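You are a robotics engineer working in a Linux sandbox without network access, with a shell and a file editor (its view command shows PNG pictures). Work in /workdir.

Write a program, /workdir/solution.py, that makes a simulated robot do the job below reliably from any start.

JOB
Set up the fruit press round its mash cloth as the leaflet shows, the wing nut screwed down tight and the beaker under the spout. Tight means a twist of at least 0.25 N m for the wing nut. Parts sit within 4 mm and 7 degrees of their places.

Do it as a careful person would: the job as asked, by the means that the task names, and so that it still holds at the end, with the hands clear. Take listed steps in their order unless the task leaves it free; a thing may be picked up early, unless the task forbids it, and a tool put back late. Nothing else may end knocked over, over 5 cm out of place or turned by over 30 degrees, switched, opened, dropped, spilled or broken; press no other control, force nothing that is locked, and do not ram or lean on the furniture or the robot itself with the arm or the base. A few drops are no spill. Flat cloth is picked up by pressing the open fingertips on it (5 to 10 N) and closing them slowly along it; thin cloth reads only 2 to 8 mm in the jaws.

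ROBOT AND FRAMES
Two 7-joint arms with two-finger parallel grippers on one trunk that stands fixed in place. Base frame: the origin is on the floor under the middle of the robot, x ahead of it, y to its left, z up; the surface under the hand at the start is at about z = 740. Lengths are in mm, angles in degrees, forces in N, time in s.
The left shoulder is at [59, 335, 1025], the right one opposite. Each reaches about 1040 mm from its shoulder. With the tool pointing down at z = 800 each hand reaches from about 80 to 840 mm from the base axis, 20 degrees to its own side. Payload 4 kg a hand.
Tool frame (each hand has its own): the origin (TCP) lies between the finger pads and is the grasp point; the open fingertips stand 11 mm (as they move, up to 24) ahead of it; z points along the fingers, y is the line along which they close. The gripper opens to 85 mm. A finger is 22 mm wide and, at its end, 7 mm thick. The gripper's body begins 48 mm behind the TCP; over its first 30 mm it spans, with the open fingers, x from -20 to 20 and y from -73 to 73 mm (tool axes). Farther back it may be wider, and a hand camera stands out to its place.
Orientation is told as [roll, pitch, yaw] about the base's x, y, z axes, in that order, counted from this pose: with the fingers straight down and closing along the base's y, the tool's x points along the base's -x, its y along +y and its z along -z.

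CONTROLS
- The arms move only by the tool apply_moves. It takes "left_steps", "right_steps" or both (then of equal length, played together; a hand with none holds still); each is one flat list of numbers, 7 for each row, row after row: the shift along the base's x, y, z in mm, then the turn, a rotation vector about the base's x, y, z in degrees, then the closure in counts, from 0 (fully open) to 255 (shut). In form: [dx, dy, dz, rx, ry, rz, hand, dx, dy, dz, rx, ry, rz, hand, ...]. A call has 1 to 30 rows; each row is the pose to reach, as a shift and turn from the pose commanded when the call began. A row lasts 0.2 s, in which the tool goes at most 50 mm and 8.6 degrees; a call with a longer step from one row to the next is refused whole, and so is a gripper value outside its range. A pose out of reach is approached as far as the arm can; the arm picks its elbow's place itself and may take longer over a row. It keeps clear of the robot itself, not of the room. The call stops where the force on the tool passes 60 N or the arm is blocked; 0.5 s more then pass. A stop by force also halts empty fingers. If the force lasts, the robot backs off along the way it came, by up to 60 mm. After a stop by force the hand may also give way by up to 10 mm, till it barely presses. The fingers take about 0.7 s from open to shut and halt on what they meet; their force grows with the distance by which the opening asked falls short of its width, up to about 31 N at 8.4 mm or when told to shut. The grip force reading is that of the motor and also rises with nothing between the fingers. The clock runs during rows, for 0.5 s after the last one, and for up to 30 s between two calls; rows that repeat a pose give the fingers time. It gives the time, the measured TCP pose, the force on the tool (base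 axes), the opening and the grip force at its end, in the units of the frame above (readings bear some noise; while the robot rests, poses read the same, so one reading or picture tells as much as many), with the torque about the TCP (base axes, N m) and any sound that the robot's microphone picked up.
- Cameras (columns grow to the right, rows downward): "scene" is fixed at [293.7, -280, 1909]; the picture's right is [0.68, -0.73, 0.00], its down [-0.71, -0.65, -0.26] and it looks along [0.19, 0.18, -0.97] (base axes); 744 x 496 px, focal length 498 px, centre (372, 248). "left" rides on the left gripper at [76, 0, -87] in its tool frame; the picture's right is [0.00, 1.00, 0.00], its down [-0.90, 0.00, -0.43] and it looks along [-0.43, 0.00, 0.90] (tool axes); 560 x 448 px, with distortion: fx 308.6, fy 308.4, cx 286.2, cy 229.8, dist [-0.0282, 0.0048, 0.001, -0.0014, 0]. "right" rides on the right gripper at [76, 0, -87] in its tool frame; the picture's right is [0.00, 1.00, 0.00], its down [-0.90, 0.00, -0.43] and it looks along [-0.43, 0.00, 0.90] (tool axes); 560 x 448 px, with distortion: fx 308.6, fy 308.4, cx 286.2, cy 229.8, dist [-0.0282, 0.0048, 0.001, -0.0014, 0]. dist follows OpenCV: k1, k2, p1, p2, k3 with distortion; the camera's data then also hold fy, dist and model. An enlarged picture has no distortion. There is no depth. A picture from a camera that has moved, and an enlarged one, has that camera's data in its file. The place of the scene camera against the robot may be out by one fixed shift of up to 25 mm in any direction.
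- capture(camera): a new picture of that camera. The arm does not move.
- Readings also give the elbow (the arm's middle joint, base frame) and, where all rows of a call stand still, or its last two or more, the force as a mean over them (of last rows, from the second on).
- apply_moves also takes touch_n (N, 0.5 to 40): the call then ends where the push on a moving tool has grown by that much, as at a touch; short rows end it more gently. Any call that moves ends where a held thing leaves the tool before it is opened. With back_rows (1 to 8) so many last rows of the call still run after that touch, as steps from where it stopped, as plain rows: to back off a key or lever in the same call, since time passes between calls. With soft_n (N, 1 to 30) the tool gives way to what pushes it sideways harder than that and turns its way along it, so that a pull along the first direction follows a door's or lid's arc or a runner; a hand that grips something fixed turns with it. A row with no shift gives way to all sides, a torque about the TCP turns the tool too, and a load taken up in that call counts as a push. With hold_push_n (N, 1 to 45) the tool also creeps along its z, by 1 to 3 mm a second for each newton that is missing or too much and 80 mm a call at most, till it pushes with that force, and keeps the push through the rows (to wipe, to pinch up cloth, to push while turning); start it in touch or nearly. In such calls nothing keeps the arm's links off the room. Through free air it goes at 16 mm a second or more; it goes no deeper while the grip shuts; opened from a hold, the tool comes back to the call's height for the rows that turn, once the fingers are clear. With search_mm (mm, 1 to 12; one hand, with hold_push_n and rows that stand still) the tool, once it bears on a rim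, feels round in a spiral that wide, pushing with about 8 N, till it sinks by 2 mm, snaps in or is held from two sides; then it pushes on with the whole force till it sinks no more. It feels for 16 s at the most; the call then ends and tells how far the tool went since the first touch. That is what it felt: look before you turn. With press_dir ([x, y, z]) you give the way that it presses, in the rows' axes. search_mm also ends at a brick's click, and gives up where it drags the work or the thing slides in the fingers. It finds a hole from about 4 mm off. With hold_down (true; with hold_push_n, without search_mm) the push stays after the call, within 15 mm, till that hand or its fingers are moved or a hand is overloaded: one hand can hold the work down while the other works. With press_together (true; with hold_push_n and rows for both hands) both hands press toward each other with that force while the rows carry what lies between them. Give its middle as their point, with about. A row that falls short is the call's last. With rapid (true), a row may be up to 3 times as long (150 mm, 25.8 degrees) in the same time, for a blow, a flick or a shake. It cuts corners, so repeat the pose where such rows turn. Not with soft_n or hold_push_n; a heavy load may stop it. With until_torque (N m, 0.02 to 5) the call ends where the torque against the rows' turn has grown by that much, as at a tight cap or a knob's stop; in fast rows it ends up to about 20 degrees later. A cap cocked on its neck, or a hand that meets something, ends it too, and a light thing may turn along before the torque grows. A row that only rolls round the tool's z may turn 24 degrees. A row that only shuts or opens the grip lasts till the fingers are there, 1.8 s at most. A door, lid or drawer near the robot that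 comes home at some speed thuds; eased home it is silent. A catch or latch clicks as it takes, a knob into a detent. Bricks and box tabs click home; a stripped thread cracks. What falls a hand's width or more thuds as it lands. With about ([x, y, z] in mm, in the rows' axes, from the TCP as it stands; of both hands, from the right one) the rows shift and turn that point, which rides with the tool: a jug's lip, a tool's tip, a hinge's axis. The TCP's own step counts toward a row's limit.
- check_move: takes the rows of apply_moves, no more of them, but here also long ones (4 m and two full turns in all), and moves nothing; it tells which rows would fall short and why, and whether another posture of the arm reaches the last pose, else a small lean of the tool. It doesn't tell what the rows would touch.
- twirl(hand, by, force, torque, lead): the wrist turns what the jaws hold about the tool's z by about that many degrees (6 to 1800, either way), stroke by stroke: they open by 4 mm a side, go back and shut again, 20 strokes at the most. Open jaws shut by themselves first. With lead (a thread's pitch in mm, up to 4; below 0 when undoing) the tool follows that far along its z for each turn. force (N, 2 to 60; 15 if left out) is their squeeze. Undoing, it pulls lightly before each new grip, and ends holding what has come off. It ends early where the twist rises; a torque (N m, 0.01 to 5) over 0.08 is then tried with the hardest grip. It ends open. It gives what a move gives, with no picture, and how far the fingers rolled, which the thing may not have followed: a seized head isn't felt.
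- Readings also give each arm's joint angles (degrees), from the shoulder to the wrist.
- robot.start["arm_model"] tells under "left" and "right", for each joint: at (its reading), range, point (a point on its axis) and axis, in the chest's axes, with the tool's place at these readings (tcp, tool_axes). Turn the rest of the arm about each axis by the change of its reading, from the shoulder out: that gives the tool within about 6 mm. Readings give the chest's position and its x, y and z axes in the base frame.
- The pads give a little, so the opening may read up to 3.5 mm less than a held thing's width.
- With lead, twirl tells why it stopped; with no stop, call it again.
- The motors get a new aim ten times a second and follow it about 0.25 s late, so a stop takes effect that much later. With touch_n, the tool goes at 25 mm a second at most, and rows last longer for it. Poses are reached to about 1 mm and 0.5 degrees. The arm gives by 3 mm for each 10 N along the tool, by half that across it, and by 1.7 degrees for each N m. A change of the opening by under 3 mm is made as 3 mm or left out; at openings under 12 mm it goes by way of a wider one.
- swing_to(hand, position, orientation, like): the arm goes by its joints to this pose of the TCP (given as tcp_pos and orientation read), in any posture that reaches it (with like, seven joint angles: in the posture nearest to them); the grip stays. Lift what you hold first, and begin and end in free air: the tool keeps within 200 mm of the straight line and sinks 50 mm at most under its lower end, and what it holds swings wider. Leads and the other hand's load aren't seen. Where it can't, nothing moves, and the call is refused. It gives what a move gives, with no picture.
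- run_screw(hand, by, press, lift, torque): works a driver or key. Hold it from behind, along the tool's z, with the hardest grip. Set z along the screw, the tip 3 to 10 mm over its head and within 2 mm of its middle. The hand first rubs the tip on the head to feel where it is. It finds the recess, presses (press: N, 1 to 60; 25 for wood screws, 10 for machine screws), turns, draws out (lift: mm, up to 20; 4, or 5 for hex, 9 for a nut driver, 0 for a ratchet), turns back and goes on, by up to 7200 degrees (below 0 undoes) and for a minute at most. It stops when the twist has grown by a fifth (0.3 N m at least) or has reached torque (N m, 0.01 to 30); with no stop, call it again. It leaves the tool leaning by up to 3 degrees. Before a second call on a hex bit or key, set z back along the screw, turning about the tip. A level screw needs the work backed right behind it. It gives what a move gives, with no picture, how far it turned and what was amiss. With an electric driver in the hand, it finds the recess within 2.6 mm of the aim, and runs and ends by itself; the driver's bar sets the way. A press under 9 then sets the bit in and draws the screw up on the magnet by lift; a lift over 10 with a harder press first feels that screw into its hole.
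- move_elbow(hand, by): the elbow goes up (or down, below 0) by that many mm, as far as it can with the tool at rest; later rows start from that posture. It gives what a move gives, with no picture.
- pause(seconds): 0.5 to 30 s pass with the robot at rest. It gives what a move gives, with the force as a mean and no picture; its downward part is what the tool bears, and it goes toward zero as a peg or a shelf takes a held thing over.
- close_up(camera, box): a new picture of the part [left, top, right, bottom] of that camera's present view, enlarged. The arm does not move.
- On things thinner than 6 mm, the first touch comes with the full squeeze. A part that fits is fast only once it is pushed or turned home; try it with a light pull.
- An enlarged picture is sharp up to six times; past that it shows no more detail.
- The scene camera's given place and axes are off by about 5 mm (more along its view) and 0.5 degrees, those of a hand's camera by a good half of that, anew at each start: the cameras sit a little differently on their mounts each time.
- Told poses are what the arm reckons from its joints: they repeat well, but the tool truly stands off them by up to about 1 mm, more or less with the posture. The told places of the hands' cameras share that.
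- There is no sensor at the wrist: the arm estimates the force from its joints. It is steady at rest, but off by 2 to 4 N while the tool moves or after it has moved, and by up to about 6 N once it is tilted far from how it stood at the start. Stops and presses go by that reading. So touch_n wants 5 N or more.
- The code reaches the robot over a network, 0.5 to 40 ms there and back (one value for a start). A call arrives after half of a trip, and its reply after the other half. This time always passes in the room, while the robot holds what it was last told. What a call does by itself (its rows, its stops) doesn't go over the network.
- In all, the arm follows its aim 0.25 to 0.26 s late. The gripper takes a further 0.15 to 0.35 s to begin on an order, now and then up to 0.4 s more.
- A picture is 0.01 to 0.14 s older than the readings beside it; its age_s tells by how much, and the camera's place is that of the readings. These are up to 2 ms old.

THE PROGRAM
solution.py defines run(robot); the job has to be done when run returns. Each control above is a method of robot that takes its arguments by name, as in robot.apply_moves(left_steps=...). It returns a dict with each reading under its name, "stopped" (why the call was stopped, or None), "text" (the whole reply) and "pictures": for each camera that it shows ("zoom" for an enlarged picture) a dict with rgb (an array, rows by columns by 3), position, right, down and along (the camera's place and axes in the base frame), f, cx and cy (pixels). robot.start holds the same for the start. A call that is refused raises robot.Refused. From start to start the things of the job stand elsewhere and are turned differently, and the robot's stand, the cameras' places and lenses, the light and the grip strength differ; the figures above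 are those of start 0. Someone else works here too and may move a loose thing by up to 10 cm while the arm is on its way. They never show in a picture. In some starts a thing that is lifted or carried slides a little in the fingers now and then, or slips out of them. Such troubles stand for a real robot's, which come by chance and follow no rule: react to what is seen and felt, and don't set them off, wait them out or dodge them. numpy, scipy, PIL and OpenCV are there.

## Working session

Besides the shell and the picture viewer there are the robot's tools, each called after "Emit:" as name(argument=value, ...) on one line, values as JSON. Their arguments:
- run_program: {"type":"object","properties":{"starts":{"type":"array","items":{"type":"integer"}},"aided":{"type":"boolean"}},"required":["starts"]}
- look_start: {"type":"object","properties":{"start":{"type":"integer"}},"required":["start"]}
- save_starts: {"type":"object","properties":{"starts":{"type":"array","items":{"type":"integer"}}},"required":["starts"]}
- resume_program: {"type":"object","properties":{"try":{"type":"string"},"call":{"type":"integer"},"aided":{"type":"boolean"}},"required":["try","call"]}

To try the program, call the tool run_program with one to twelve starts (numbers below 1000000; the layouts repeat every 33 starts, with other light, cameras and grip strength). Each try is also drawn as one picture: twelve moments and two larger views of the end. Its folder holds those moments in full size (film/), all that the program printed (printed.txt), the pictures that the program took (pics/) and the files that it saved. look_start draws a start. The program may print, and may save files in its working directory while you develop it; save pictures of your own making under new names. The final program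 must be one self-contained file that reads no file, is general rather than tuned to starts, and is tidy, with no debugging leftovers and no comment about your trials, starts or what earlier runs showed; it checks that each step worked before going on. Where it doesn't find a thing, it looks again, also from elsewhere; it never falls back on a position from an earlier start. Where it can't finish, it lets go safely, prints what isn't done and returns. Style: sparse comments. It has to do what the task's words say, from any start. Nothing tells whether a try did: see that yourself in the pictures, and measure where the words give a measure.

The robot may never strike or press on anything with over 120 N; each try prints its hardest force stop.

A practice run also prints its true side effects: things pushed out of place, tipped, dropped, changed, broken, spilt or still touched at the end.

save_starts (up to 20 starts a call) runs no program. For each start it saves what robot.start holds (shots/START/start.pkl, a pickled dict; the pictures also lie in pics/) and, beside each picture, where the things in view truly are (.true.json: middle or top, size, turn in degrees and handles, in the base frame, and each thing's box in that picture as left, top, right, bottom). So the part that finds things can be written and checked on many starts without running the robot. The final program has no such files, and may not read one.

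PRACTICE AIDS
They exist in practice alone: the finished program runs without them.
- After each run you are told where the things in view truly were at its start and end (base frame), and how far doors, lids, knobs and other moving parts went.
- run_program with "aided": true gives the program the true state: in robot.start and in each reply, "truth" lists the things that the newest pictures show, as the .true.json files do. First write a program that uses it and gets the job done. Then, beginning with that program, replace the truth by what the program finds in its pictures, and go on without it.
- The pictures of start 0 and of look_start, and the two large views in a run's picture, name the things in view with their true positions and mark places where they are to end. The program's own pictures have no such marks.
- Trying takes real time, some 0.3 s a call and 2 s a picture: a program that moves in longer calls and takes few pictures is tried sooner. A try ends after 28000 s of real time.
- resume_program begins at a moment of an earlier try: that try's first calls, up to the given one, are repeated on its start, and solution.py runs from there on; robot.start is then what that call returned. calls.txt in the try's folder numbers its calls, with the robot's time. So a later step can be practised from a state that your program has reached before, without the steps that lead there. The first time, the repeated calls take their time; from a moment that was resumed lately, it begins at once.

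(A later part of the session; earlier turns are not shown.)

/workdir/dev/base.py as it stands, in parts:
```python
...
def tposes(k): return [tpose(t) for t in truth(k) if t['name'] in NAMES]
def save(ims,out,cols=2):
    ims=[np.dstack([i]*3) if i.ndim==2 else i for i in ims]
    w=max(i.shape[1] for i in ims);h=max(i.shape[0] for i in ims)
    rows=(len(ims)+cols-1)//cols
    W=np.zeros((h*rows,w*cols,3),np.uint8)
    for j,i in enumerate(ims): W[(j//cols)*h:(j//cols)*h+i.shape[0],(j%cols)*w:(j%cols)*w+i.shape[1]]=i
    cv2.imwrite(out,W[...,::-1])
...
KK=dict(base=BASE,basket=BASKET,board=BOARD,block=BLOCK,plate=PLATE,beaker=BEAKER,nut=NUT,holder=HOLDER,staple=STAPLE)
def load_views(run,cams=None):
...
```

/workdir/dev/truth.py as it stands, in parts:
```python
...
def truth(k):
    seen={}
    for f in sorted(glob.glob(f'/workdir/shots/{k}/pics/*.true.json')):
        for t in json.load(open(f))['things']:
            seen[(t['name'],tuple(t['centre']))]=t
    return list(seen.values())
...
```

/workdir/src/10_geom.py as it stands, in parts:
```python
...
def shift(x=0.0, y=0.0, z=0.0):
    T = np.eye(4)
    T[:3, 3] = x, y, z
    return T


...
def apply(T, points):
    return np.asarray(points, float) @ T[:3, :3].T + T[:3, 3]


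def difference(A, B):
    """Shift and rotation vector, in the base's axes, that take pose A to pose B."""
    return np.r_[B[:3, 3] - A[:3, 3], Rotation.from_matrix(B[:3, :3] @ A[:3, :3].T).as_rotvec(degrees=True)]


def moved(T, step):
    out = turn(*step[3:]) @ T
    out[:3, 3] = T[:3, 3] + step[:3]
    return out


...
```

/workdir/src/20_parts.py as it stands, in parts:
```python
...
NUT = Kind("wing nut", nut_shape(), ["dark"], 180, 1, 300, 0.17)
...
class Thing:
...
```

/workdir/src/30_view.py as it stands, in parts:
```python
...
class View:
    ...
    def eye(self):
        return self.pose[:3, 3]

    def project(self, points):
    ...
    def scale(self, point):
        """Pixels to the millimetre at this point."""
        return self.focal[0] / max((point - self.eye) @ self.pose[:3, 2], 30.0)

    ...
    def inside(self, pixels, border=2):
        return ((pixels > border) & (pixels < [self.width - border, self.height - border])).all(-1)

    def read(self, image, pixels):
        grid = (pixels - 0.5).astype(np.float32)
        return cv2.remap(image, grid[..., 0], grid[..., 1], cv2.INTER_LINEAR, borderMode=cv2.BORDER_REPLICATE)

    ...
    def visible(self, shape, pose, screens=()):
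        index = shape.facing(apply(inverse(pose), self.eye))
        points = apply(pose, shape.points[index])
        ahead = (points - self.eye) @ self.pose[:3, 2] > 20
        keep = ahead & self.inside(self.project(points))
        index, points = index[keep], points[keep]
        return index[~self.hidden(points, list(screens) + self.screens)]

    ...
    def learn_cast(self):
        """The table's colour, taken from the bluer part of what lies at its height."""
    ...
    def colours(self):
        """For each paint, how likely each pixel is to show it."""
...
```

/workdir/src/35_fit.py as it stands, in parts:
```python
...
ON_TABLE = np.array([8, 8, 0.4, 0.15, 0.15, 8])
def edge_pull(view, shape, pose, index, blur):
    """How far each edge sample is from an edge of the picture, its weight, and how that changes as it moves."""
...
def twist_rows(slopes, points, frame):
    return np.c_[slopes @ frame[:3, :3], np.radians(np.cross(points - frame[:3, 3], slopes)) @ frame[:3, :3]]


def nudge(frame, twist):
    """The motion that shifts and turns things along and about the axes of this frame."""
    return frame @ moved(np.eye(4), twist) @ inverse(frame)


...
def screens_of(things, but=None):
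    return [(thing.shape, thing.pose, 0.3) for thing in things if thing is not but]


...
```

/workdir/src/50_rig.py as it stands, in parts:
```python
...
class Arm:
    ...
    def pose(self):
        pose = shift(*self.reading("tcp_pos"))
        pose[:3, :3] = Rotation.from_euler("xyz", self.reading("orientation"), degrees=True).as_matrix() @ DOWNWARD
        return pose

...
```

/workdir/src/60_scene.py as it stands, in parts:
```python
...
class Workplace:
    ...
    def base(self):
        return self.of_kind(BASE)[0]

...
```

```bash
cd /workdir; cat src/50_rig.py src/60_scene.py; cat dev/mk.sh dev/rec.py dev/e2.py dev/base.py; cat /tmp/plan.txt | tail -120
```

```text
# ---------------------------------------------------------------- the robot's controls

class Arm:
    """One arm with its gripper and camera."""

    def __init__(self, rig, name):
        self.rig, self.name, self.side = rig, name, SIDES[name]
        self.camera = Camera()
        self.closure = 0
        self.aim = self.pose
        self.load = self.hold = self.view = None
        self.parked = False

    def reading(self, what):
        return self.rig.readings[f"{self.name}_{what}"]

    @property
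    def pose(self):
        pose = shift(*self.reading("tcp_pos"))
        pose[:3, :3] = Rotation.from_euler("xyz", self.reading("orientation"), degrees=True).as_matrix() @ DOWNWARD
        return pose

    @property
    def gap(self):
        return self.reading("finger_gap")

    @property
    def force(self):
        return np.array(self.reading("force"))

    @property
    def course(self):
        return to_course(self.side, self.pose, self.reading("joint angles")[6])

    def rows(self, poses):
        rows, last = [], np.zeros(3)
        for pose in poses:
            step = difference(self.aim, pose)
            other = step[3:] - 360 * unit(step[3:])
            last = min(step[3:], other, key=lambda r: np.linalg.norm(r - last))
            rows += [*step[:3], *last, self.closure]
        return {f"{self.name}_steps": [round(float(v), 3) for v in rows]}

    def play(self, poses, **options):
        """Runs through the poses, one a row; tells why it ended early, or None."""
        for first in range(0, len(poses), 30):
            chunk = poses[first:first + 30]
            reply = self.rig.call("apply_moves", **self.rows(chunk), **options)
            trouble = reply["stopped"] or ("out of reach" if "out of reach" in reply["text"] else None)
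            self.aim = self.pose if trouble else chunk[-1]
            if trouble:
                return trouble
        return None

    def paced(self, courses, speed):
        """Rows through these courses that start and end gently."""
        poses = []
        for a, b in zip(courses, courses[1:]):
            fine = from_course(self.side, np.linspace(a, b, 9))
            steps = np.array([difference(p, q) for p, q in zip(fine, fine[1:])])
            count = 8 * max(np.linalg.norm(steps[:, :3], axis=1).max() / speed,
                            np.linalg.norm(steps[:, 3:], axis=1).max() / min(8.0, speed / 3))
            pace = np.minimum(np.arange(1, np.ceil(count) + 3), np.arange(np.ceil(count) + 2, 0, -1)).clip(0, 3)
            while pace.sum() < 3 * count:
                pace = np.insert(pace, len(pace) // 2, min(3, pace.max() + 1))
            share = np.cumsum(pace) / pace.sum()
            poses += list(from_course(self.side, a + share[:, None] * (b - a)))
        return poses

    def glide(self, goal, speed=20.0, **options):
        """A short straight move; speed in mm a row."""
        step = difference(self.aim, goal)
        count = int(np.ceil(max(np.linalg.norm(step[:3]) / speed, np.linalg.norm(step[3:]) / 6, 1)))
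        return self.play([moved(self.aim, step * (i + 1) / count) for i in range(count)], **options)

    def set_gap(self, gap):
        self.closure = int(np.clip(round((OPEN - gap) / 0.334), 0, 255))
        return self.play([self.aim] * 2)

    def look(self, at=None, radius=0.0):
        """A picture of the hand's camera; enlarged round a ball if one is given."""
        if at is None:
            picture = self.rig.robot.capture(camera=self.name)["pictures"][self.name]
        else:
            whole = self.view
            size = np.clip(2 * radius * whole.scale(at), 120, whole.height) * np.array([1.25, 1])
            corner = np.clip(whole.project(at) - size / 2, 0, [whole.width, whole.height] - size)
            box = [int(v) for v in np.r_[corner, corner + size]]
            picture = self.rig.robot.close_up(camera=self.name, box=box)["pictures"]["zoom"]
        view = View(picture, self.camera)
        view.tool = self.pose
        view.screens.append((gripper_shape(round(self.gap)), view.tool, 1.5))
        if at is None:
            self.view = view
        return view


class Rig:
    def __init__(self, robot):
        self.robot = robot
        self.readings = robot.start
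        self.arms = [Arm(self, name) for name in SIDES]

    def call(self, control, **arguments):
        self.readings = getattr(self.robot, control)(**arguments)
        return self.readings


# ---------------------------------------------------------------- getting about and knowing where things are

class Setback(Exception):
    """Something did not go as meant; the step is begun afresh."""


class Workplace:
    """The two arms and what is known of the things on the table."""

    def __init__(self, robot):
        self.rig = Rig(robot)
        self.arms = {arm.side: arm for arm in self.rig.arms}
        self.things = [Thing(UNSEEN, shift(z=TABLE))]
        self.rng = np.random.default_rng(0)

    def of_kind(self, kind):
        return [thing for thing in self.things if thing.kind is kind]

    @property
    def base(self):
        return self.of_kind(BASE)[0]

    @property
    def solid_things(self):
        return [thing for thing in self.things if thing.kind is not UNSEEN]

    def park(self, arm):
        if not arm.parked:
            self.go(arm, tool_pose((330, 520 * arm.side, 1080), 130 * arm.side))
            arm.parked = True

    def travel(self, arm, pose):
        self.park(self.arms[-arm.side])
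        self.go(arm, pose)

    def go(self, arm, pose):
        balls = hand_balls(arm.gap, arm.load and arm.load.shape, arm.hold)
        obstacles = [thing for thing in self.things if thing is not arm.load]
        route = plan_route(arm.side, arm.course, to_course(arm.side, pose), balls, obstacles, self.rng)
        if route is None:
            raise Setback("no clear way for the arm")
        arm.parked = False
        trouble = arm.play(arm.paced(route, 32 if arm.load else 45))
        if trouble:
            raise Setback(f"the arm was stopped: {trouble}")

    def viewpoints(self, arm, target, distance, spin=180.0, slant=0.0):
        """Poses from which the hand can look at the target, those nearest this spin and slant first."""
        angles = np.array(list(itertools.product(range(0, 360, 15), range(45, 140, 9))))
        poses = np.array([viewpoint(target, distance, *pair) for pair in angles])
        strains = strain(arm.side, poses)
        spins = 180 - arm.side * posture(arm.side, poses)[3]
        costs = np.abs(spins - spin) / 50 + np.abs(np.abs(angles[:, 1] - 90) - slant) / 15 + strains ** 2
        order = [k for k in np.argsort(costs) if strains[k] < 0.85 and arm.side * poses[k, 1, 3] > -330][:40]
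        if not order:
            return []
        balls = hand_balls(OPEN, arm.load and arm.load.shape, arm.hold)
        gaps = clearance(arm.side, poses[order], balls, [thing for thing in self.things if thing is not arm.load])
        return poses[order][gaps >= ROOMY - 1]

    def look_at(self, arm, target, distance, spin=180.0, slant=0.0):
        """A list with a view of the target, empty if the arm cannot get one."""
        for pose in self.viewpoints(arm, np.asarray(target, float), distance, spin, slant)[:3]:
            try:
                self.travel(arm, pose)
                return [arm.look()]
            except Setback:
                arm.aim = arm.pose
        return []

    def survey(self):
        """Finds everything and learns how the hand cameras sit."""
        views = []
        for arm in self.arms.values():
            for x, y, spin in ((470, 440, 180), (750, 400, 130), (790, 110, 200), (470, 130, 250)):
                views += self.look_at(arm, (x, arm.side * y, TABLE), 450, 180 + arm.side * (spin - 180))
        for view in views:
            view.learn_cast()
        self.things += find(views, BASE, 1, [])
        if not self.of_kind(BASE):
            raise Setback("the press base is not in sight")
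        for arm in list(self.arms.values())[::-1]:
            for spin in (280, 180, 80):
                views += self.look_at(arm, self.base.pose[:3, 3] + 110 * UP, 330, 180 + arm.side * (spin - 180), 25)
        calibrate(views, [self.base])
        for kind in (LEAFLET, BASKET, HOLDER, BOARD, PLATE, BLOCK, BEAKER, NUT):
            self.things += find(views, kind, kind.count, self.solid_things)
        calibrate(views, [thing for thing in self.solid_things if thing.kind is not LEAFLET])
        self.things = self.solid_things
        for arm in self.arms.values():  # dev
            note(arm.name, difference(np.eye(4), arm.camera.mount), round(arm.camera.zoom, 4))  # dev
        for thing in self.things:  # dev
            note(thing.kind.name, thing.pose[:3, 3].round(1), round(heading(thing.pose), 1), round(tilt(thing.pose), 2))  # dev


#!/bin/bash
# usage: mk.sh experiment.py  -> solution.py
cd /workdir; cat src/*.py dev/rec.py "$@" > solution.py
import pickle, time, traceback
class Recorder:
    def __init__(s, robot):
        s._r=robot; s.start=robot.start; s.Refused=robot.Refused; s.log=[('start',{},robot.start,0)]; s.t0=time.time()
    def __getattr__(s, name):
        def f(**kw):
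            try: r=getattr(s._r,name)(**kw)
            except s.Refused as e:
                s.log.append((name,kw,('refused',str(e)),time.time()-s.t0)); raise
            s.log.append((name,kw,r,time.time()-s.t0)); return r
        return f
    def dump(s): pickle.dump(s.log,open('log.pkl','wb'))
def recorded(fn):
    def run(robot):
        r=Recorder(robot)
        try: fn(r)
        except Exception: traceback.print_exc(file=__import__('sys').stdout)
        finally: r.dump(); print('real time',round(time.time()-r.t0),'cpu',round(time.process_time()))
    return run
def exp(robot):
    w=Workplace(robot); w.survey()
run=recorded(exp)
import sys,pickle,json,glob,time
for f in sorted(glob.glob('/workdir/src/*.py')): exec(compile(open(f).read(),f,'exec'))
np.set_printoptions(suppress=True,linewidth=200,precision=2)
sys.path.insert(0,'/workdir/dev')
from truth import truth
NAMES={'press base':('base',(0,27.5)),'basket half':('basket',(-32.5,0)),'half board':('board',(-27.5,0)),'notched block':('block',(0,0)),'pressure plate':('plate',(0,0)),'juice beaker':('beaker',(0,0)),'wing nut':('nut',(0,0)),'staple block':('holder',(0,0)),'locking staple':('staple',(0,0))}
def tpose(t):
    n,o=NAMES[t['name']]
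    return n,shift(*t['centre'][:2],t['foot_top_z'][0]+(22 if n=='staple' else 0))@turn(z=t['yaw'])@shift(*o)
def tposes(k): return [tpose(t) for t in truth(k) if t['name'] in NAMES]
def save(ims,out,cols=2):
    ims=[np.dstack([i]*3) if i.ndim==2 else i for i in ims]
    w=max(i.shape[1] for i in ims);h=max(i.shape[0] for i in ims)
    rows=(len(ims)+cols-1)//cols
    W=np.zeros((h*rows,w*cols,3),np.uint8)
    for j,i in enumerate(ims): W[(j//cols)*h:(j//cols)*h+i.shape[0],(j%cols)*w:(j%cols)*w+i.shape[1]]=i
    cv2.imwrite(out,W[...,::-1])
def overlay(v,items,col=(0,255,255),s=1,im=None):
    if im is None: im=cv2.resize(v.rgb,None,fx=s,fy=s,interpolation=cv2.INTER_CUBIC)
    for sh,T in items:
        idx=v.visible(sh,T)
        for q in v.project(apply(T,sh.points[idx]))*s-0.5:
            cv2.circle(im,(int(q[0]*16),int(q[1]*16)),10,col,-1,cv2.LINE_AA,4)
    return im
def toolof(st,c):
    T=shift(*st[c+'_tcp_pos']); T[:3,:3]=Rotation.from_euler('xyz',st[c+'_orientation'],degrees=True).as_matrix()@DOWNWARD; return T
def start_views(k):
    st=pickle.load(open(f'/workdir/shots/{k}/start.pkl','rb')); V=[]
    for c in ('left','right'):
        v=View(st['pictures'][c],Camera()); v.tool=toolof(st,c); v.screens=[(gripper_shape(85),v.tool,3.)]; v.learn_cast(); V.append(v)
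    return V

KK=dict(base=BASE,basket=BASKET,board=BOARD,block=BLOCK,plate=PLATE,beaker=BEAKER,nut=NUT,holder=HOLDER,staple=STAPLE)

def load_views(run,cams=None):
    L=pickle.load(open(run+'/log.pkl','rb')); V=[]; st=L[0][2]; cams=cams or {c:Camera() for c in('left','right','scene')}
    for n,kw,r,t in L[1:]:
        if isinstance(r,tuple): continue
        if 'clock' in r: st=r
        if n in('capture','close_up'):
            c=kw['camera']; v=View(list(r['pictures'].values())[0],cams[c]); v.kind=n; v.name=c
            if c!='scene':
                v.tool=toolof(st,c); v.gap=st[c+'_finger_gap']; v.screens=[(gripper_shape(round(v.gap)),v.tool,3.)]
            V.append(v)
    return V
1 baske:L1.0/24 baske:L3.0/40 stapl:R2.0/16w6 stapl:R4.1/32w6 half :R2.6/32 half :NONE lower:R1.1/20 lower:L1.3/20 upper:R1.4/28 upper:R5.4/28w80 press:R1.6/24 wing :R1.0/24 beake:L0.6/24 6s
2 baske:L0.6/24 baske:R0.9/24 stapl:R0.4/8w30 stapl:R0.5/8w30 half :R1.1/8 half :L1.2/8 lower:L0.8/4 lower:R0.8/4 upper:L0.8/4 upper:L1.3/24 press:R0.4/8 wing :R0.2/8 beake:R2.6/16 8s
3 baske:L0.6/24 baske:L0.7/24 stapl:R0.4/8w30 stapl:L1.9/24w30 half :L1.1/8 half :L3.3/8 lower:L0.9/12 lower:L2.0/32 upper:R0.8/12 upper:L1.0/16 press:R1.1/16 wing :R1.8/16 beake:R0.7/32 5s
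4 baske:L0.6/24 baske:L0.9/16 stapl:R0.7/16w30 stapl:L1.6/24w30 half :L1.1/8 half :L2.1/8 lower:L0.8/4 lower:L1.5/16 upper:R1.0/16 upper:L1.1/16 press:R1.3/24 wing :R1.4/32 beake:R0.6/24 7s
5 baske:R0.6/24 baske:L2.6/24 stapl:R0.4/8w30 stapl:R2.1/16w30 half :L1.1/8 half :R1.1/8 lower:R0.8/4 lower:R1.2/16 upper:R0.8/4 upper:L0.9/8 press:R0.6/8 wing :R0.5/16 beake:R0.6/24 7s
6 baske:L0.6/24 baske:L1.0/24 stapl:R0.4/8w30 stapl:R1.7/16w30 half :L1.1/8 half :L1.3/8 lower:L0.8/4 lower:R0.8/4 upper:L0.8/4 upper:R0.8/4 press:L0.4/8 wing :R0.6/16 beake:R0.6/24 8s
7 baske:L0.9/16 baske:L0.9/16 stapl:R0.8/16w30 stapl:L1.7/24w30 half :L1.1/8 half :R2.3/24 lower:L0.8/4 lower:L1.9/28 upper:L0.8/4 upper:L0.9/8 press:L1.3/24 wing :L0.9/16 beake:R0.6/24 9s
8 baske:L0.6/24 baske:L0.6/24 stapl:R0.4/8w30 stapl:L1.6/24w30 half :L1.1/8 half :L2.8/0 lower:L0.8/4 lower:L1.3/16 upper:R1.0/8 upper:L1.3/28 press:L1.0/16 wing :R0.8/24 beake:R0.6/24 6s
9 baske:L0.6/24 baske:L1.1/24 stapl:R0.7/16w30 stapl:NONE half :L1.4/8 half :R1.7/16 lower:L1.4/24 lower:R3.4/40 upper:L0.9/12 upper:R1.6/16 press:R1.4/24 wing :R0.8/24 beake:R0.6/24 7s
10 baske:L0.6/24 baske:L0.9/16 stapl:R0.5/8w30 stapl:R0.4/8w30 half :R1.1/8 half :L3.7/0 lower:L0.8/4 lower:R0.8/4 upper:R0.8/4 upper:R1.0/12 press:R0.4/8 wing :R0.2/8 beake:R0.6/24 7s
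11 baske:L0.6/24 baske:R4.3/48 stapl:R0.4/8w30 stapl:R0.8/8w30 half :L1.1/8 half :L1.5/8 lower:R0.8/4 lower:R0.8/4 upper:R0.8/4 upper:R0.8/12 press:R0.4/8 wing :R0.2/8 beake:NONE 9s
12 baske:L0.6/24 baske:L0.6/24 stapl:R0.4/8w30 stapl:R0.8/16w30 half :L1.1/8 half :L1.7/8 lower:R0.8/4 lower:L0.9/12 upper:R1.4/4 upper:R1.7/4 press:R0.4/8 wing :R0.2/8 beake:R0.6/24 5s
13 baske:R0.6/24 baske:L0.6/24 stapl:R0.4/8w30 stapl:R1.9/16w30 half :L1.7/16 half :L2.2/16 lower:R0.8/4 lower:R1.5/24 upper:R1.3/4 upper:L2.1/32 press:R0.8/16 wing :R1.0/8 beake:R0.6/24 6s
14 baske:L0.6/24 baske:L2.9/16 stapl:R0.4/8w30 stapl:L2.4/24w30 half :L1.1/8 half :L1.2/8 lower:L0.8/4 lower:L1.0/16 upper:R0.9/12 upper:L1.4/16 press:L0.7/8 wing :R3.1/16 beake:R0.6/24 7s
15 baske:R0.7/24 baske:L0.9/16 stapl:R0.6/8w30 stapl:L2.2/24w30 half :L1.1/8 half :R2.2/24 lower:L0.8/4 lower:R1.7/28 upper:L0.8/12 upper:R0.9/12 press:R1.4/24 wing :R0.8/24 beake:L0.6/24 6s
16 baske:L0.9/24 baske:L1.4/32 stapl:R0.4/8w30 stapl:R1.8/16w30 half :R1.1/8 half :R4.6/32 lower:R0.8/4 lower:L1.7/32 upper:R0.9/12 upper:R1.0/4 press:R0.4/8 wing :R0.3/8 beake:R0.6/24 5s
17 baske:L0.7/24 baske:L2.4/24 stapl:R0.4/8w30 stapl:R3.1/24w30 half :L1.1/8 half :L2.4/8 lower:R0.9/12 lower:R1.9/32 upper:R1.5/28 upper:L1.7/24 press:R1.2/16 wing :NONE beake:L0.6/24 6s
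18 baske:L0.6/24 baske:L0.7/24 stapl:R0.4/8w30 stapl:R1.2/16w30 half :L1.1/8 half :L1.6/16 lower:R0.8/4 lower:R1.3/24 upper:L0.8/4 upper:R0.9/8 press:R0.6/8 wing :R0.9/8 beake:R0.6/24 9s
19 baske:L0.8/24 baske:L0.9/24 stapl:R0.4/8w30 stapl:R1.0/16w30 half :L1.1/8 half :L1.1/8 lower:L0.8/4 lower:R0.8/4 upper:L0.8/4 upper:R1.9/4 press:L0.4/8 wing :R0.4/8 beake:R0.6/24 9s
```

View /workdir/start0/pics/000_scene.png

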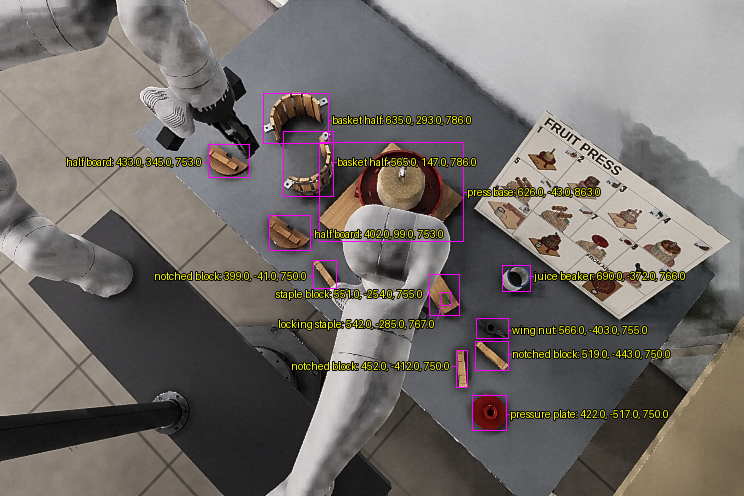

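```bash
cd /workdir; cat dev/truth.py dev/t_plan.py; python -c "
import sys; sys.path.insert(0,'dev')
from truth import truth
import json
for t in truth(0): print(json.dumps(t)[:400])
"; ls runs; ls runs/009_start1 runs/009_start1/pics | head -40; cat runs/009_start1/calls.txt | head -20
```

```text
import json,glob
def truth(k):
    seen={}
    for f in sorted(glob.glob(f'/workdir/shots/{k}/pics/*.true.json')):
        for t in json.load(open(f))['things']:
            seen[(t['name'],tuple(t['centre']))]=t
    return list(seen.values())
if __name__=='__main__':
    ab={'press base':'P','basket half':'K','locking staple':'s','half board':'H','notched block':'b','pressure plate':'pl','juice beaker':'J','wing nut':'N','staple block':'SB'}
    for k in range(20):
        T=truth(k)
        print(k,' '.join(f"{ab.get(t['name'],t['name'])}({t['centre'][0]:.0f},{t['centre'][1]:.0f},{t['yaw']:.0f}{'' if not t['tilt'] else ' T%d'%t['tilt']})" for t in sorted(T,key=lambda t:t['name']) if t['name']!='locking staple'))
exec(open('/workdir/dev/base.py').read())
def world(k):
    things=[Thing(KK[n],T) for n,T in tposes(k)]
    return things
for k in map(int,sys.argv[1:]):
    things=world(k); base=[t for t in things if t.kind is BASE][0]; out=[]; t0=time.time()
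    for step in STEPS:
        todo=list(step)
        while todo:
            best=None
            for p in todo:
                for t in things:
                    if t.kind is p.kind and t.place is None:
                        m=choose_move(t,spot_of(p,base.pose),things,{1:0,-1:0},best[0].cost if best else np.inf)
                        if m: best=(m,p,t)
            if best is None:
                p=todo[0]; c=[t for t in things if t.kind is p.kind and t.place is None]
                t=c[0] if c else Thing(p.kind,np.eye(4)); 
                if not c: things.append(t)
                out.append(f'{p.name[:5]}:'+('NONE' if c else '?'))
            else:
                m,p,t=best; T=m.target@m.grip.pose
                out.append(f"{p.name[:5]}:{'L' if m.side>0 else 'R'}{m.cost:.1f}/{180-tilt(T):.0f}"+(f'w{m.grip.width}' if p.kind in(STAPLE,) or m.grip.width==80 else ''))
            t.pose=base.pose@p.pose; t.place=p; todo.remove(p)
    print(k,' '.join(out),f'{time.time()-t0:.0f}s',flush=True)
{"name": "press base", "centre": [626.0, -43.0, 863.0], "size": [230.0, 275.0, 246.0], "yaw": -88.0, "tilt": 0, "foot_top_z": [740.0, 986.0], "box": [319, 142, 463, 241]}
{"name": "basket half", "centre": [565.0, 147.0, 786.0], "size": [62.0, 168.0, 92.0], "yaw": -82.0, "tilt": 0, "foot_top_z": [740.0, 832.0], "box": [283, 131, 333, 196]}
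{"name": "locking staple", "centre": [561.0, -223.0, 767.0], "size": [30.0, 6.0, 38.0], "yaw": -107.0, "tilt": 0, "foot_top_z": [748.0, 786.0]}
{"name": "basket half", "centre": [635.0, 293.0, 786.0], "size": [62.0, 168.0, 92.0], "yaw": 71.0, "tilt": 0, "foot_top_z": [740.0, 832.0], "box": [263, 93, 328, 143]}
{"name": "locking staple", "centre": [542.0, -285.0, 767.0], "size": [30.0, 6.0, 38.0], "yaw": -107.0, "tilt": 0, "foot_top_z": [748.0, 786.0], "box": [441, 292, 451, 305]}
{"name": "half board", "centre": [402.0, 99.0, 753.0], "size": [54.0, 110.0, 26.0], "yaw": -171.0, "tilt": 0, "foot_top_z": [740.0, 766.0], "box": [269, 215, 310, 250]}
{"name": "half board", "centre": [433.0, 345.0, 753.0], "size": [54.0, 110.0, 26.0], "yaw": -169.0, "tilt": 0, "foot_top_z": [740.0, 766.0], "box": [208, 144, 249, 177]}
{"name": "notched block", "centre": [399.0, -41.0, 750.0], "size": [80.0, 14.0, 20.0], "yaw": 79.0, "tilt": 0, "foot_top_z": [740.0, 760.0], "box": [313, 260, 336, 288]}
{"name": "notched block", "centre": [452.0, -412.0, 750.0], "size": [80.0, 14.0, 20.0], "yaw": -135.0, "tilt": 0, "foot_top_z": [740.0, 760.0], "box": [456, 350, 467, 387]}
{"name": "notched block", "centre": [450.0, -255.0, 750.0], "size": [80.0, 14.0, 20.0], "yaw": 156.0, "tilt": 0, "foot_top_z": [740.0, 760.0]}
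{"name": "notched block", "centre": [519.0, -443.0, 750.0], "size": [80.0, 14.0, 20.0], "yaw": 91.0, "tilt": 0, "foot_top_z": [740.0, 760.0], "box": [475, 341, 508, 370]}
{"name": "pressure plate", "centre": [422.0, -517.0, 750.0], "size": [74.0, 74.0, 20.0], "yaw": -137.0, "tilt": 0, "foot_top_z": [740.0, 760.0], "box": [472, 395, 506, 430]}
{"name": "juice beaker", "centre": [690.0, -372.0, 766.0], "size": [50.0, 50.0, 52.0], "yaw": 23.0, "tilt": 0, "foot_top_z": [740.0, 792.0], "box": [502, 265, 530, 291]}
{"name": "wing nut", "centre": [566.0, -403.0, 755.0], "size": [80.0, 27.0, 30.0], "yaw": -77.0, "tilt": 0, "foot_top_z": [740.0, 770.0], "box": [476, 318, 508, 338]}
{"name": "staple block", "centre": [551.0, -254.0, 755.0], "size": [116.0, 40.0, 30.0], "yaw": -107.0, "tilt": 0, "foot_top_z": [740.0, 770.0], "box": [429, 274, 459, 315]}
002_start0
003_start0
004_start0
005_start0
006_start0
007_start0
008_start2
009_start1
009_start10
009_start11
009_start2
runs/009_start1:
calls.txt
film
film.png
log.pkl
pics
printed.txt
solution.py

runs/009_start1/pics:
000_left.json
000_left.png
000_right.json
000_right.png
000_scene.json
000_scene.png
004_left.json
004_left.png
006_left.json
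006_left.png
008_left.json
008_left.png
011_left.json
011_left.png
015_right.json
015_right.png
017_right.json
017_right.png
019_right.json
019_right.png
022_right.json
022_right.png
024_right.json
024_right.png
027_right.json
027_right.png
029_right.json
029_right.png
036_left.json
036_left.png
1 4.7 s apply_moves
2 10.7 s apply_moves
3 10.7 s capture
4 13.1 s apply_moves
5 13.2 s capture
6 15.6 s apply_moves
7 15.6 s capture
8 17.8 s apply_moves
9 17.8 s capture
10 21.5 s apply_moves
11 24.3 s apply_moves
12 24.3 s capture
13 26.8 s apply_moves
14 26.8 s capture
15 29.2 s apply_moves
16 29.3 s capture
17 31.4 s apply_moves
18 31.5 s capture
19 34.8 s apply_moves
20 34.8 s capture
```

```bash
cd /workdir; cat > dev/t_cal.py <<'EOF'
exec(open('/workdir/dev/base.py').read())
def cal2(views, things, zs=0.002, pin=ON_TABLE, free_base_z=False):
    cameras = list(dict.fromkeys(view.camera for view in views))
    seen = [(view, k, view.visible(thing.shape, thing.pose, screens_of(things, thing)))
            for view in views for k, thing in enumerate(things)]
    spread = np.r_[np.tile([3, 3, 4, 0.4, 0.4, 0.4, zs], len(cameras)), np.tile(pin, len(things))]
    total = np.zeros(len(spread))
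    for blur in (2.5, 2.0, 1.5, 1.0, 0.7, 0.5, 0.35, 0.35):
        normal, target = np.diag(1 / spread ** 2), -total / spread ** 2
        frames = [shift(*thing.pose[:3, 3]) for thing in things]
        res={}
        for view, k, index in seen:
            if len(index) > 20:
                offsets, weights, slopes, points, _ = edge_pull(view, things[k].shape, things[k].pose, index, blur)
                depths = (points - view.eye) @ view.pose[:3, 2]
                rows = np.c_[-twist_rows(slopes, points, view.pose), -(slopes @ view.pose[:3, 2]) * depths,
                             twist_rows(slopes, points, frames[k])]
                columns = np.r_[7 * cameras.index(view.camera) + np.arange(7), 7 * len(cameras) + 6 * k + np.arange(6)]
                normal[np.ix_(columns, columns)] += rows.T @ (rows * weights[:, None])
                target[columns] += rows.T @ (weights * offsets)
                res.setdefault(things[k].kind.name,[]).append((np.sum(weights*offsets**2),weights.sum(),_.mean()))
        step = np.linalg.solve(normal, target)
        total += step
        for camera, change in zip(cameras, step[:7 * len(cameras)].reshape(-1, 7)):
            camera.mount = camera.mount @ moved(np.eye(4), change[:6])
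            camera.zoom *= 1 + change[6]
        for thing, frame, change in zip(things, frames, step[7 * len(cameras):].reshape(-1, 6)):
            thing.pose = nudge(frame, change) @ thing.pose
    sd=np.sqrt(np.diag(np.linalg.inv(normal)))
    print('  sd',sd[:7]*[1,1,1,1,1,1,1000])
    print('  ',{k:(round(float(np.sqrt(np.sum(v,0)[0]/np.sum(v,0)[1])),2),round(float(np.mean(v,0)[2]),2)) for k,v in res.items()})
for k in (1,2,10,11):
  for zs,pin in ((0.02,[8,8,0.05,0.02,0.02,8]),(1e-5,[8,8,0.05,0.02,0.02,8]),(1e-5,[8,8,3,0.02,0.02,8])):
    V=load_views(f'runs/009_start{k}')
    things=[Thing(KK[n],T) for n,T in tposes(k) if n!='staple']; T0=[t.pose for t in things]
    print(k,zs,pin)
    cal2(V,things,zs,np.array(pin))
    for c in dict.fromkeys(v.camera for v in V): print('  ',difference(np.eye(4),c.mount),round(c.zoom,4))
    D=np.array([difference(a,t.pose) for a,t in zip(T0,things)]); print('   mean',D.mean(0),'sd',D.std(0), 'z',D[:,2])
EOF
python dev/t_cal.py
```

```text
1 0.02 [8, 8, 0.05, 0.02, 0.02, 8]
  sd [0.13 0.16 0.5  0.02 0.02 0.01 1.29]
   {'press base': (0.43, 0.7), 'basket half': (0.54, 0.69), 'half board': (0.48, 0.7), 'notched block': (0.51, 0.69), 'staple block': (0.47, 0.76), 'beaker': (0.62, 0.75), 'wing nut': (0.57, 0.51), 'pressure plate': (0.47, 0.72)}
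   [-1.31 -1.66 -9.54  0.14 -0.11  0.04] 1.0102
   [-0.78  0.24  0.59 -0.01  0.24  0.24] 1.0107
   mean [ 0.48 -0.66  0.    0.   -0.    0.17] sd [0.54 0.39 0.04 0.01 0.   1.23] z [ 0.03  0.1  -0.01 -0.05 -0.04 -0.    0.   -0.03 -0.02 -0.    0.06 -0.03  0.02]
1 1e-05 [8, 8, 0.05, 0.02, 0.02, 8]
  sd [0.12 0.15 0.07 0.02 0.01 0.01 0.01]
   {'press base': (0.48, 0.68), 'basket half': (0.54, 0.69), 'half board': (0.45, 0.71), 'notched block': (0.5, 0.69), 'staple block': (0.47, 0.76), 'beaker': (0.62, 0.76), 'wing nut': (0.55, 0.51), 'pressure plate': (0.5, 0.72)}
   [-0.97 -1.83 -5.63  0.11 -0.16  0.04] 1.0
   [-0.9   0.1   4.74 -0.04  0.26  0.23] 1.0
   mean [ 0.42 -0.68  0.    0.01 -0.    0.16] sd [0.54 0.48 0.03 0.01 0.   1.18] z [-0.05  0.08 -0.01 -0.02 -0.02  0.    0.01 -0.02 -0.01  0.01  0.06 -0.02  0.03]
1 1e-05 [8, 8, 3, 0.02, 0.02, 8]
  sd [0.13 0.15 0.15 0.02 0.02 0.01 0.01]
   {'press base': (0.48, 0.67), 'basket half': (0.55, 0.68), 'half board': (0.45, 0.71), 'notched block': (0.49, 0.7), 'staple block': (0.46, 0.76), 'beaker': (0.58, 0.78), 'wing nut': (0.54, 0.52), 'pressure plate': (0.49, 0.73)}
   [-1.03 -1.71 -5.93  0.13 -0.15  0.04] 1.0
   [-1.08  0.18  4.41 -0.02  0.28  0.23] 1.0
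   mean [ 0.4  -0.61  0.44  0.   -0.    0.06] sd [0.55 0.49 0.63 0.01 0.01 0.93] z [ 0.17  0.79  0.95  0.1  -0.4   0.38  0.97 -0.29  0.14  0.8   1.73 -0.5   0.95]
2 0.02 [8, 8, 0.05, 0.02, 0.02, 8]
  sd [0.09 0.13 0.35 0.02 0.01 0.01 0.91]
   {'press base': (0.52, 0.71), 'basket half': (0.6, 0.65), 'half board': (0.51, 0.7), 'notched block': (0.5, 0.71), 'wing nut': (0.54, 0.58), 'staple block': (0.42, 0.76), 'pressure plate': (0.58, 0.66), 'beaker': (0.59, 0.76)}
   [-1.3  -0.17  0.71  0.06 -0.19  0.19] 1.0026
   [-0.5  -2.62 -3.6   0.08  0.13 -0.21] 1.0068
   mean [ 0.29  0.42 -0.01 -0.    0.   -0.61] sd [0.72 0.42 0.05 0.01 0.   2.45] z [-0.12  0.09  0.03 -0.01 -0.03 -0.03 -0.02 -0.   -0.03 -0.01  0.04 -0.02 -0.03]
2 1e-05 [8, 8, 0.05, 0.02, 0.02, 8]
  sd [0.09 0.13 0.06 0.02 0.01 0.01 0.01]
   {'press base': (0.52, 0.71), 'basket half': (0.6, 0.65), 'half board': (0.51, 0.7), 'notched block': (0.49, 0.71), 'wing nut': (0.54, 0.58), 'staple block': (0.43, 0.76), 'pressure plate': (0.58, 0.66), 'beaker': (0.61, 0.75)}
   [-1.27 -0.18  1.72  0.07 -0.2   0.19] 1.0
   [-0.63 -2.66 -0.89  0.08  0.15 -0.21] 1.0
   mean [ 0.32  0.38 -0.01 -0.    0.   -0.65] sd [0.73 0.42 0.05 0.01 0.   2.51] z [-0.13  0.08  0.03 -0.01 -0.01 -0.02 -0.01  0.01 -0.02 -0.01  0.04 -0.01 -0.02]
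2 1e-05 [8, 8, 3, 0.02, 0.02, 8]
  sd [0.09 0.14 0.08 0.02 0.01 0.01 0.01]
   {'press base': (0.53, 0.71), 'basket half': (0.6, 0.66), 'half board': (0.51, 0.69), 'notched block': (0.48, 0.72), 'wing nut': (0.54, 0.57), 'staple block': (0.42, 0.76), 'pressure plate': (0.57, 0.67), 'beaker': (0.5, 0.82)}
   [-1.37 -0.3   1.74  0.06 -0.18  0.19] 1.0
   [-0.74 -2.52 -0.62  0.11  0.17 -0.2 ] 1.0
   mean [ 0.37  0.33 -0.17 -0.   -0.   -0.62] sd [0.71 0.38 0.65 0.01 0.   2.41] z [-0.79  0.08  0.77 -0.34 -0.24 -0.74 -0.49  0.06 -0.55 -0.55  1.59 -0.68 -0.36]
10 0.02 [8, 8, 0.05, 0.02, 0.02, 8]
  sd [0.1  0.12 0.37 0.02 0.01 0.01 0.97]
   {'press base': (0.44, 0.78), 'basket half': (0.55, 0.7), 'half board': (0.52, 0.72), 'wing nut': (0.55, 0.53), 'staple block': (0.37, 0.8), 'notched block': (0.42, 0.76), 'pressure plate': (0.54, 0.68), 'beaker': (0.54, 0.76)}
   [ 0.07 -1.02 -5.78  0.02 -0.12 -0.03] 1.0043
   [ 0.48  2.18 -1.64 -0.17 -0.2  -0.02] 1.0049
   mean [-0.2   0.21 -0.    0.    0.   -0.13] sd [0.32 0.34 0.05 0.01 0.01 1.03] z [-0.14  0.1   0.05  0.01 -0.03 -0.01 -0.   -0.02  0.   -0.03  0.02  0.01  0.04]
10 1e-05 [8, 8, 0.05, 0.02, 0.02, 8]
  sd [0.09 0.12 0.06 0.02 0.01 0.01 0.01]
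   {'press base': (0.45, 0.79), 'basket half': (0.55, 0.69), 'half board': (0.51, 0.72), 'wing nut': (0.55, 0.53), 'staple block': (0.37, 0.79), 'notched block': (0.42, 0.76), 'pressure plate': (0.53, 0.69), 'beaker': (0.55, 0.75)}
   [ 0.25 -1.02 -4.17  0.03 -0.15 -0.04] 1.0
   [ 0.42  2.18  0.21 -0.17 -0.19 -0.03] 1.0
   mean [-0.19  0.16  0.    0.    0.   -0.15] sd [0.31 0.31 0.05 0.01 0.   1.02] z [-0.15  0.09  0.06  0.01 -0.03 -0.01  0.   -0.01  0.01 -0.02  0.02  0.01  0.05]
10 1e-05 [8, 8, 3, 0.02, 0.02, 8]
  sd [0.1  0.13 0.09 0.02 0.01 0.01 0.01]
   {'press base': (0.45, 0.79), 'basket half': (0.54, 0.7), 'half board': (0.5, 0.73), 'wing nut': (0.55, 0.53), 'staple block': (0.36, 0.8), 'notched block': (0.41, 0.76), 'pressure plate': (0.49, 0.7), 'beaker': (0.51, 0.77)}
   [ 0.34 -0.86 -4.42  0.04 -0.16 -0.03] 1.0
   [ 0.44  2.26  0.13 -0.16 -0.19 -0.03] 1.0
   mean [-0.24  0.16  0.17  0.    0.   -0.16] sd [0.31 0.28 0.65 0.01 0.01 0.93] z [-0.29  0.54  1.03  0.31 -0.65 -0.54  0.12 -0.25  0.25 -0.9   1.28  0.52  0.84]
11 0.02 [8, 8, 0.05, 0.02, 0.02, 8]
  sd [0.1  0.13 0.37 0.02 0.01 0.01 0.95]
   {'press base': (0.54, 0.68), 'basket half': (0.59, 0.65), 'half board': (0.5, 0.69), 'notched block': (0.46, 0.67), 'beaker': (0.66, 0.7), 'wing nut': (0.61, 0.49), 'staple block': (0.48, 0.66), 'pressure plate': (0.59, 0.68)}
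   [-2.35 -0.99 -0.76  0.16  0.07 -0.16] 1.0047
   [-0.87 -1.52 -6.77  0.06 -0.22 -0.05] 1.0105
   mean [-0.4  -0.8  -0.01 -0.    0.    0.03] sd [0.24 0.36 0.04 0.   0.   0.77] z [-0.14 -0.04  0.03  0.02 -0.01 -0.   -0.   -0.   -0.   -0.02  0.04 -0.01  0.02]
11 1e-05 [8, 8, 0.05, 0.02, 0.02, 8]
  sd [0.1  0.13 0.07 0.02 0.01 0.01 0.01]
   {'press base': (0.55, 0.68), 'basket half': (0.59, 0.64), 'half board': (0.5, 0.69), 'notched block': (0.46, 0.67), 'beaker': (0.66, 0.7), 'wing nut': (0.6, 0.5), 'staple block': (0.48, 0.66), 'pressure plate': (0.58, 0.69)}
   [-2.25 -1.06  1.08  0.15  0.05 -0.17] 1.0
   [-1.09 -1.65 -2.58  0.05 -0.19 -0.05] 1.0
   mean [-0.33 -0.87 -0.   -0.   -0.    0.03] sd [0.24 0.34 0.05 0.01 0.01 0.79] z [-0.17 -0.04  0.04  0.04  0.01  0.    0.01 -0.    0.   -0.01  0.04 -0.01  0.02]
11 1e-05 [8, 8, 3, 0.02, 0.02, 8]
  sd [0.1  0.13 0.09 0.02 0.01 0.01 0.01]
   {'press base': (0.55, 0.68), 'basket half': (0.58, 0.65), 'half board': (0.5, 0.7), 'notched block': (0.46, 0.67), 'beaker': (0.62, 0.72), 'wing nut': (0.6, 0.5), 'staple block': (0.48, 0.67), 'pressure plate': (0.57, 0.69)}
   [-2.34 -1.21  1.18  0.14  0.06 -0.17] 1.0
   [-1.1  -1.9  -2.38  0.03 -0.19 -0.05] 1.0
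   mean [-0.28 -0.88 -0.11 -0.   -0.    0.12] sd [0.2  0.39 0.57 0.01 0.01 1.05] z [-0.83 -0.99  0.72  0.18  0.04 -0.08  0.06 -0.53  0.01 -0.82  0.99 -0.31  0.2 ]
```

```bash
cd /workdir; cat > /tmp/n.py <<'EOF'
exec(open('/workdir/dev/base.py').read())
ims=[]
for k in (1,2,10,11):
    V=load_views(f'runs/009_start{k}')
    for v in V: v.learn_cast()
    T=[T for n,T in tposes(k) if n=='nut'][0]; c=apply(T,NUT.shape.middle)
    vs=sorted([v for v in V if v.inside(v.project(c),40)],key=lambda v:-v.scale(c))[:3]
    for v in vs:
        p=v.project(c).astype(int); a=v.rgb[p[1]-40:p[1]+40,p[0]-40:p[0]+40]; b=(v.colours['dark'][p[1]-40:p[1]+40,p[0]-40:p[0]+40]*255).astype(np.uint8)
        ims+=[cv2.resize(a,None,fx=3,fy=3,interpolation=cv2.INTER_CUBIC),cv2.resize(b,None,fx=3,fy=3)]
save(ims,'/tmp/a.png',6)
EOF
python /tmp/n.py
```

```text
(no output)
```

View /tmp/a.png

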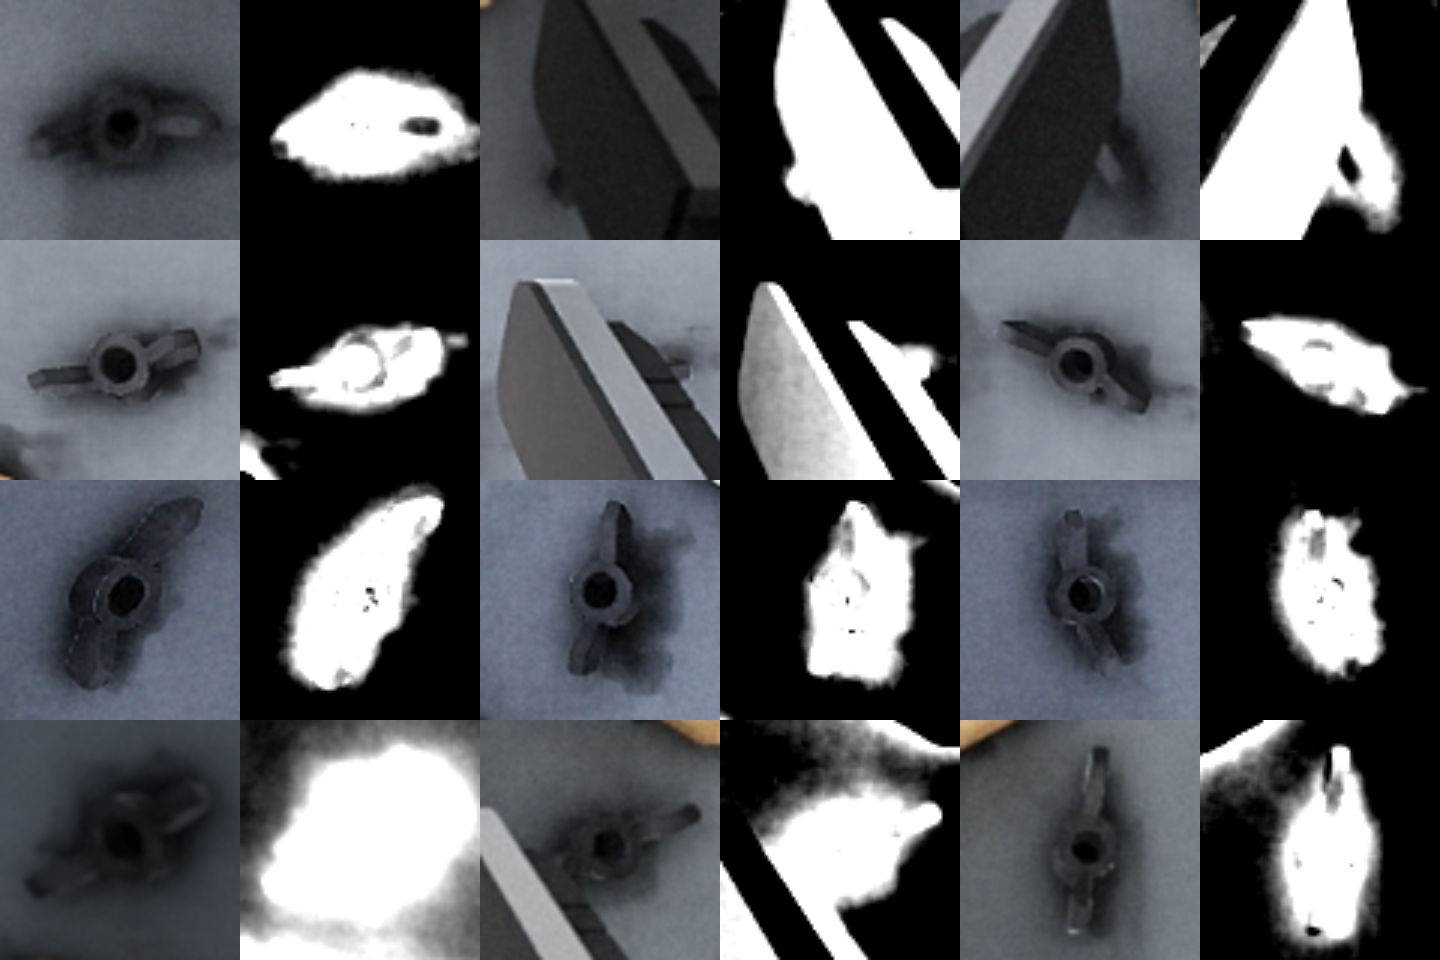

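```bash
cd /workdir; grep -i leaflet runs/009_start*/printed.txt | head -40; cat > /tmp/n.py <<'EOF'
exec(open('/workdir/dev/base.py').read())
ims=[]
for k in (1,11):
    V=load_views(f'runs/009_start{k}')
    for v in V: v.learn_cast()
    for v in V:
        a=cv2.resize(v.rgb,None,fx=.45,fy=.45,interpolation=cv2.INTER_AREA); ims.append(a)
save(ims,'/tmp/a.png',7)
EOF
python /tmp/n.py
```

```text
runs/009_start1/printed.txt:  leaflet [ 940. -264.] 177 0.40 e0.14 c0.30 n1.8
runs/009_start1/printed.txt:  leaflet [1006. -281.] -171 0.31 e0.15 c0.19 n0.7
runs/009_start1/printed.txt:  leaflet [1032. -149.] 110 0.28 e0.14 c0.16 n1.4
runs/009_start1/printed.txt:  leaflet [1062.  -78.] 156 0.27 e0.13 c0.15 n1.3
runs/009_start1/printed.txt:  leaflet [ 938. -277.] 174 0.27 e0.16 c0.31 n1.7
runs/009_start1/printed.txt:  leaflet [405. 459.] -81 0.25 e0.06 c0.01 n0.8
runs/009_start1/printed.txt:  leaflet [608. 268.] -51 0.21 e0.09 c0.19 n1.4
runs/009_start1/printed.txt:  leaflet [433. 202.] -5 0.20 e0.09 c0.14 n1.0
runs/009_start1/printed.txt:  leaflet [1030. -266.] 81 0.17 e0.10 c0.36 n0.4
runs/009_start10/printed.txt:  leaflet [ 834. -148.] 174 0.54 e0.13 c0.08 n2.3
runs/009_start10/printed.txt:  leaflet [ 824. -201.] 177 0.40 e0.15 c0.19 n2.2
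runs/009_start10/printed.txt:  leaflet [431. 223.] -84 0.33 e0.11 c0.21 n1.7
runs/009_start10/printed.txt:  leaflet [ 804. -233.] -4 0.30 e0.81 c0.81 n0.4
runs/009_start10/printed.txt:  leaflet [ 939. -232.] 176 0.24 e0.17 c0.15 n1.0
runs/009_start10/printed.txt:  leaflet [1044.  589.] 180 0.23 e0.28 c0.49 n0.1
runs/009_start10/printed.txt:  leaflet [526. 264.] -129 0.16 e0.12 c0.06 n2.1
runs/009_start10/printed.txt:  leaflet [1045.  218.] -180 0.14 e0.46 c0.68 n0.1
runs/009_start10/printed.txt:leaflet [ 804.3 -232.6  742.2] -3.9 0.33
runs/009_start11/printed.txt:  leaflet [423. 301.] -51 0.51 e0.05 c0.13 n1.7
runs/009_start11/printed.txt:  leaflet [502. 279.] -39 0.43 e0.07 c0.07 n2.1
runs/009_start11/printed.txt:  leaflet [422. 310.] -36 0.40 e0.05 c0.07 n1.9
runs/009_start11/printed.txt:  leaflet [1031. -397.] -150 0.31 e0.19 c0.32 n0.5
runs/009_start11/printed.txt:  leaflet [ 961. -328.] 171 0.30 e0.15 c0.21 n0.6
runs/009_start11/printed.txt:  leaflet [ 921. -282.] 177 0.21 e0.15 c-0.01 n1.0
runs/009_start11/printed.txt:  leaflet [377. 163.] -48 0.17 e0.07 c0.03 n2.2
runs/009_start2/printed.txt:  leaflet [266. 256.] 9 0.32 e0.09 c0.10 n1.4
runs/009_start2/printed.txt:  leaflet [ 807. -245.] -4 0.31 e0.69 c0.74 n0.4
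runs/009_start2/printed.txt:  leaflet [ 844. -180.] 126 0.28 e0.10 c0.17 n1.6
runs/009_start2/printed.txt:  leaflet [ 833. -228.] 176 0.26 e0.18 c-0.04 n1.4
runs/009_start2/printed.txt:  leaflet [ 419. -787.] 110 0.23 e0.05 c0.43 n0.2
runs/009_start2/printed.txt:  leaflet [596. 384.] -142 0.20 e0.10 c0.04 n1.5
runs/009_start2/printed.txt:  leaflet [ 831. -237.] -174 0.16 e0.18 c0.00 n1.3
runs/009_start2/printed.txt:  leaflet [353. 413.] -43 0.15 e0.09 c0.03 n0.9
runs/009_start2/printed.txt:  leaflet [1045.  217.] -179 0.10 e0.49 c0.75 n0.1
runs/009_start2/printed.txt:  leaflet [ 885. -492.] 54 0.09 e0.20 c0.43 n0.2
runs/009_start2/printed.txt:leaflet [ 807.4 -245.1  740. ] -3.5 0.58
```

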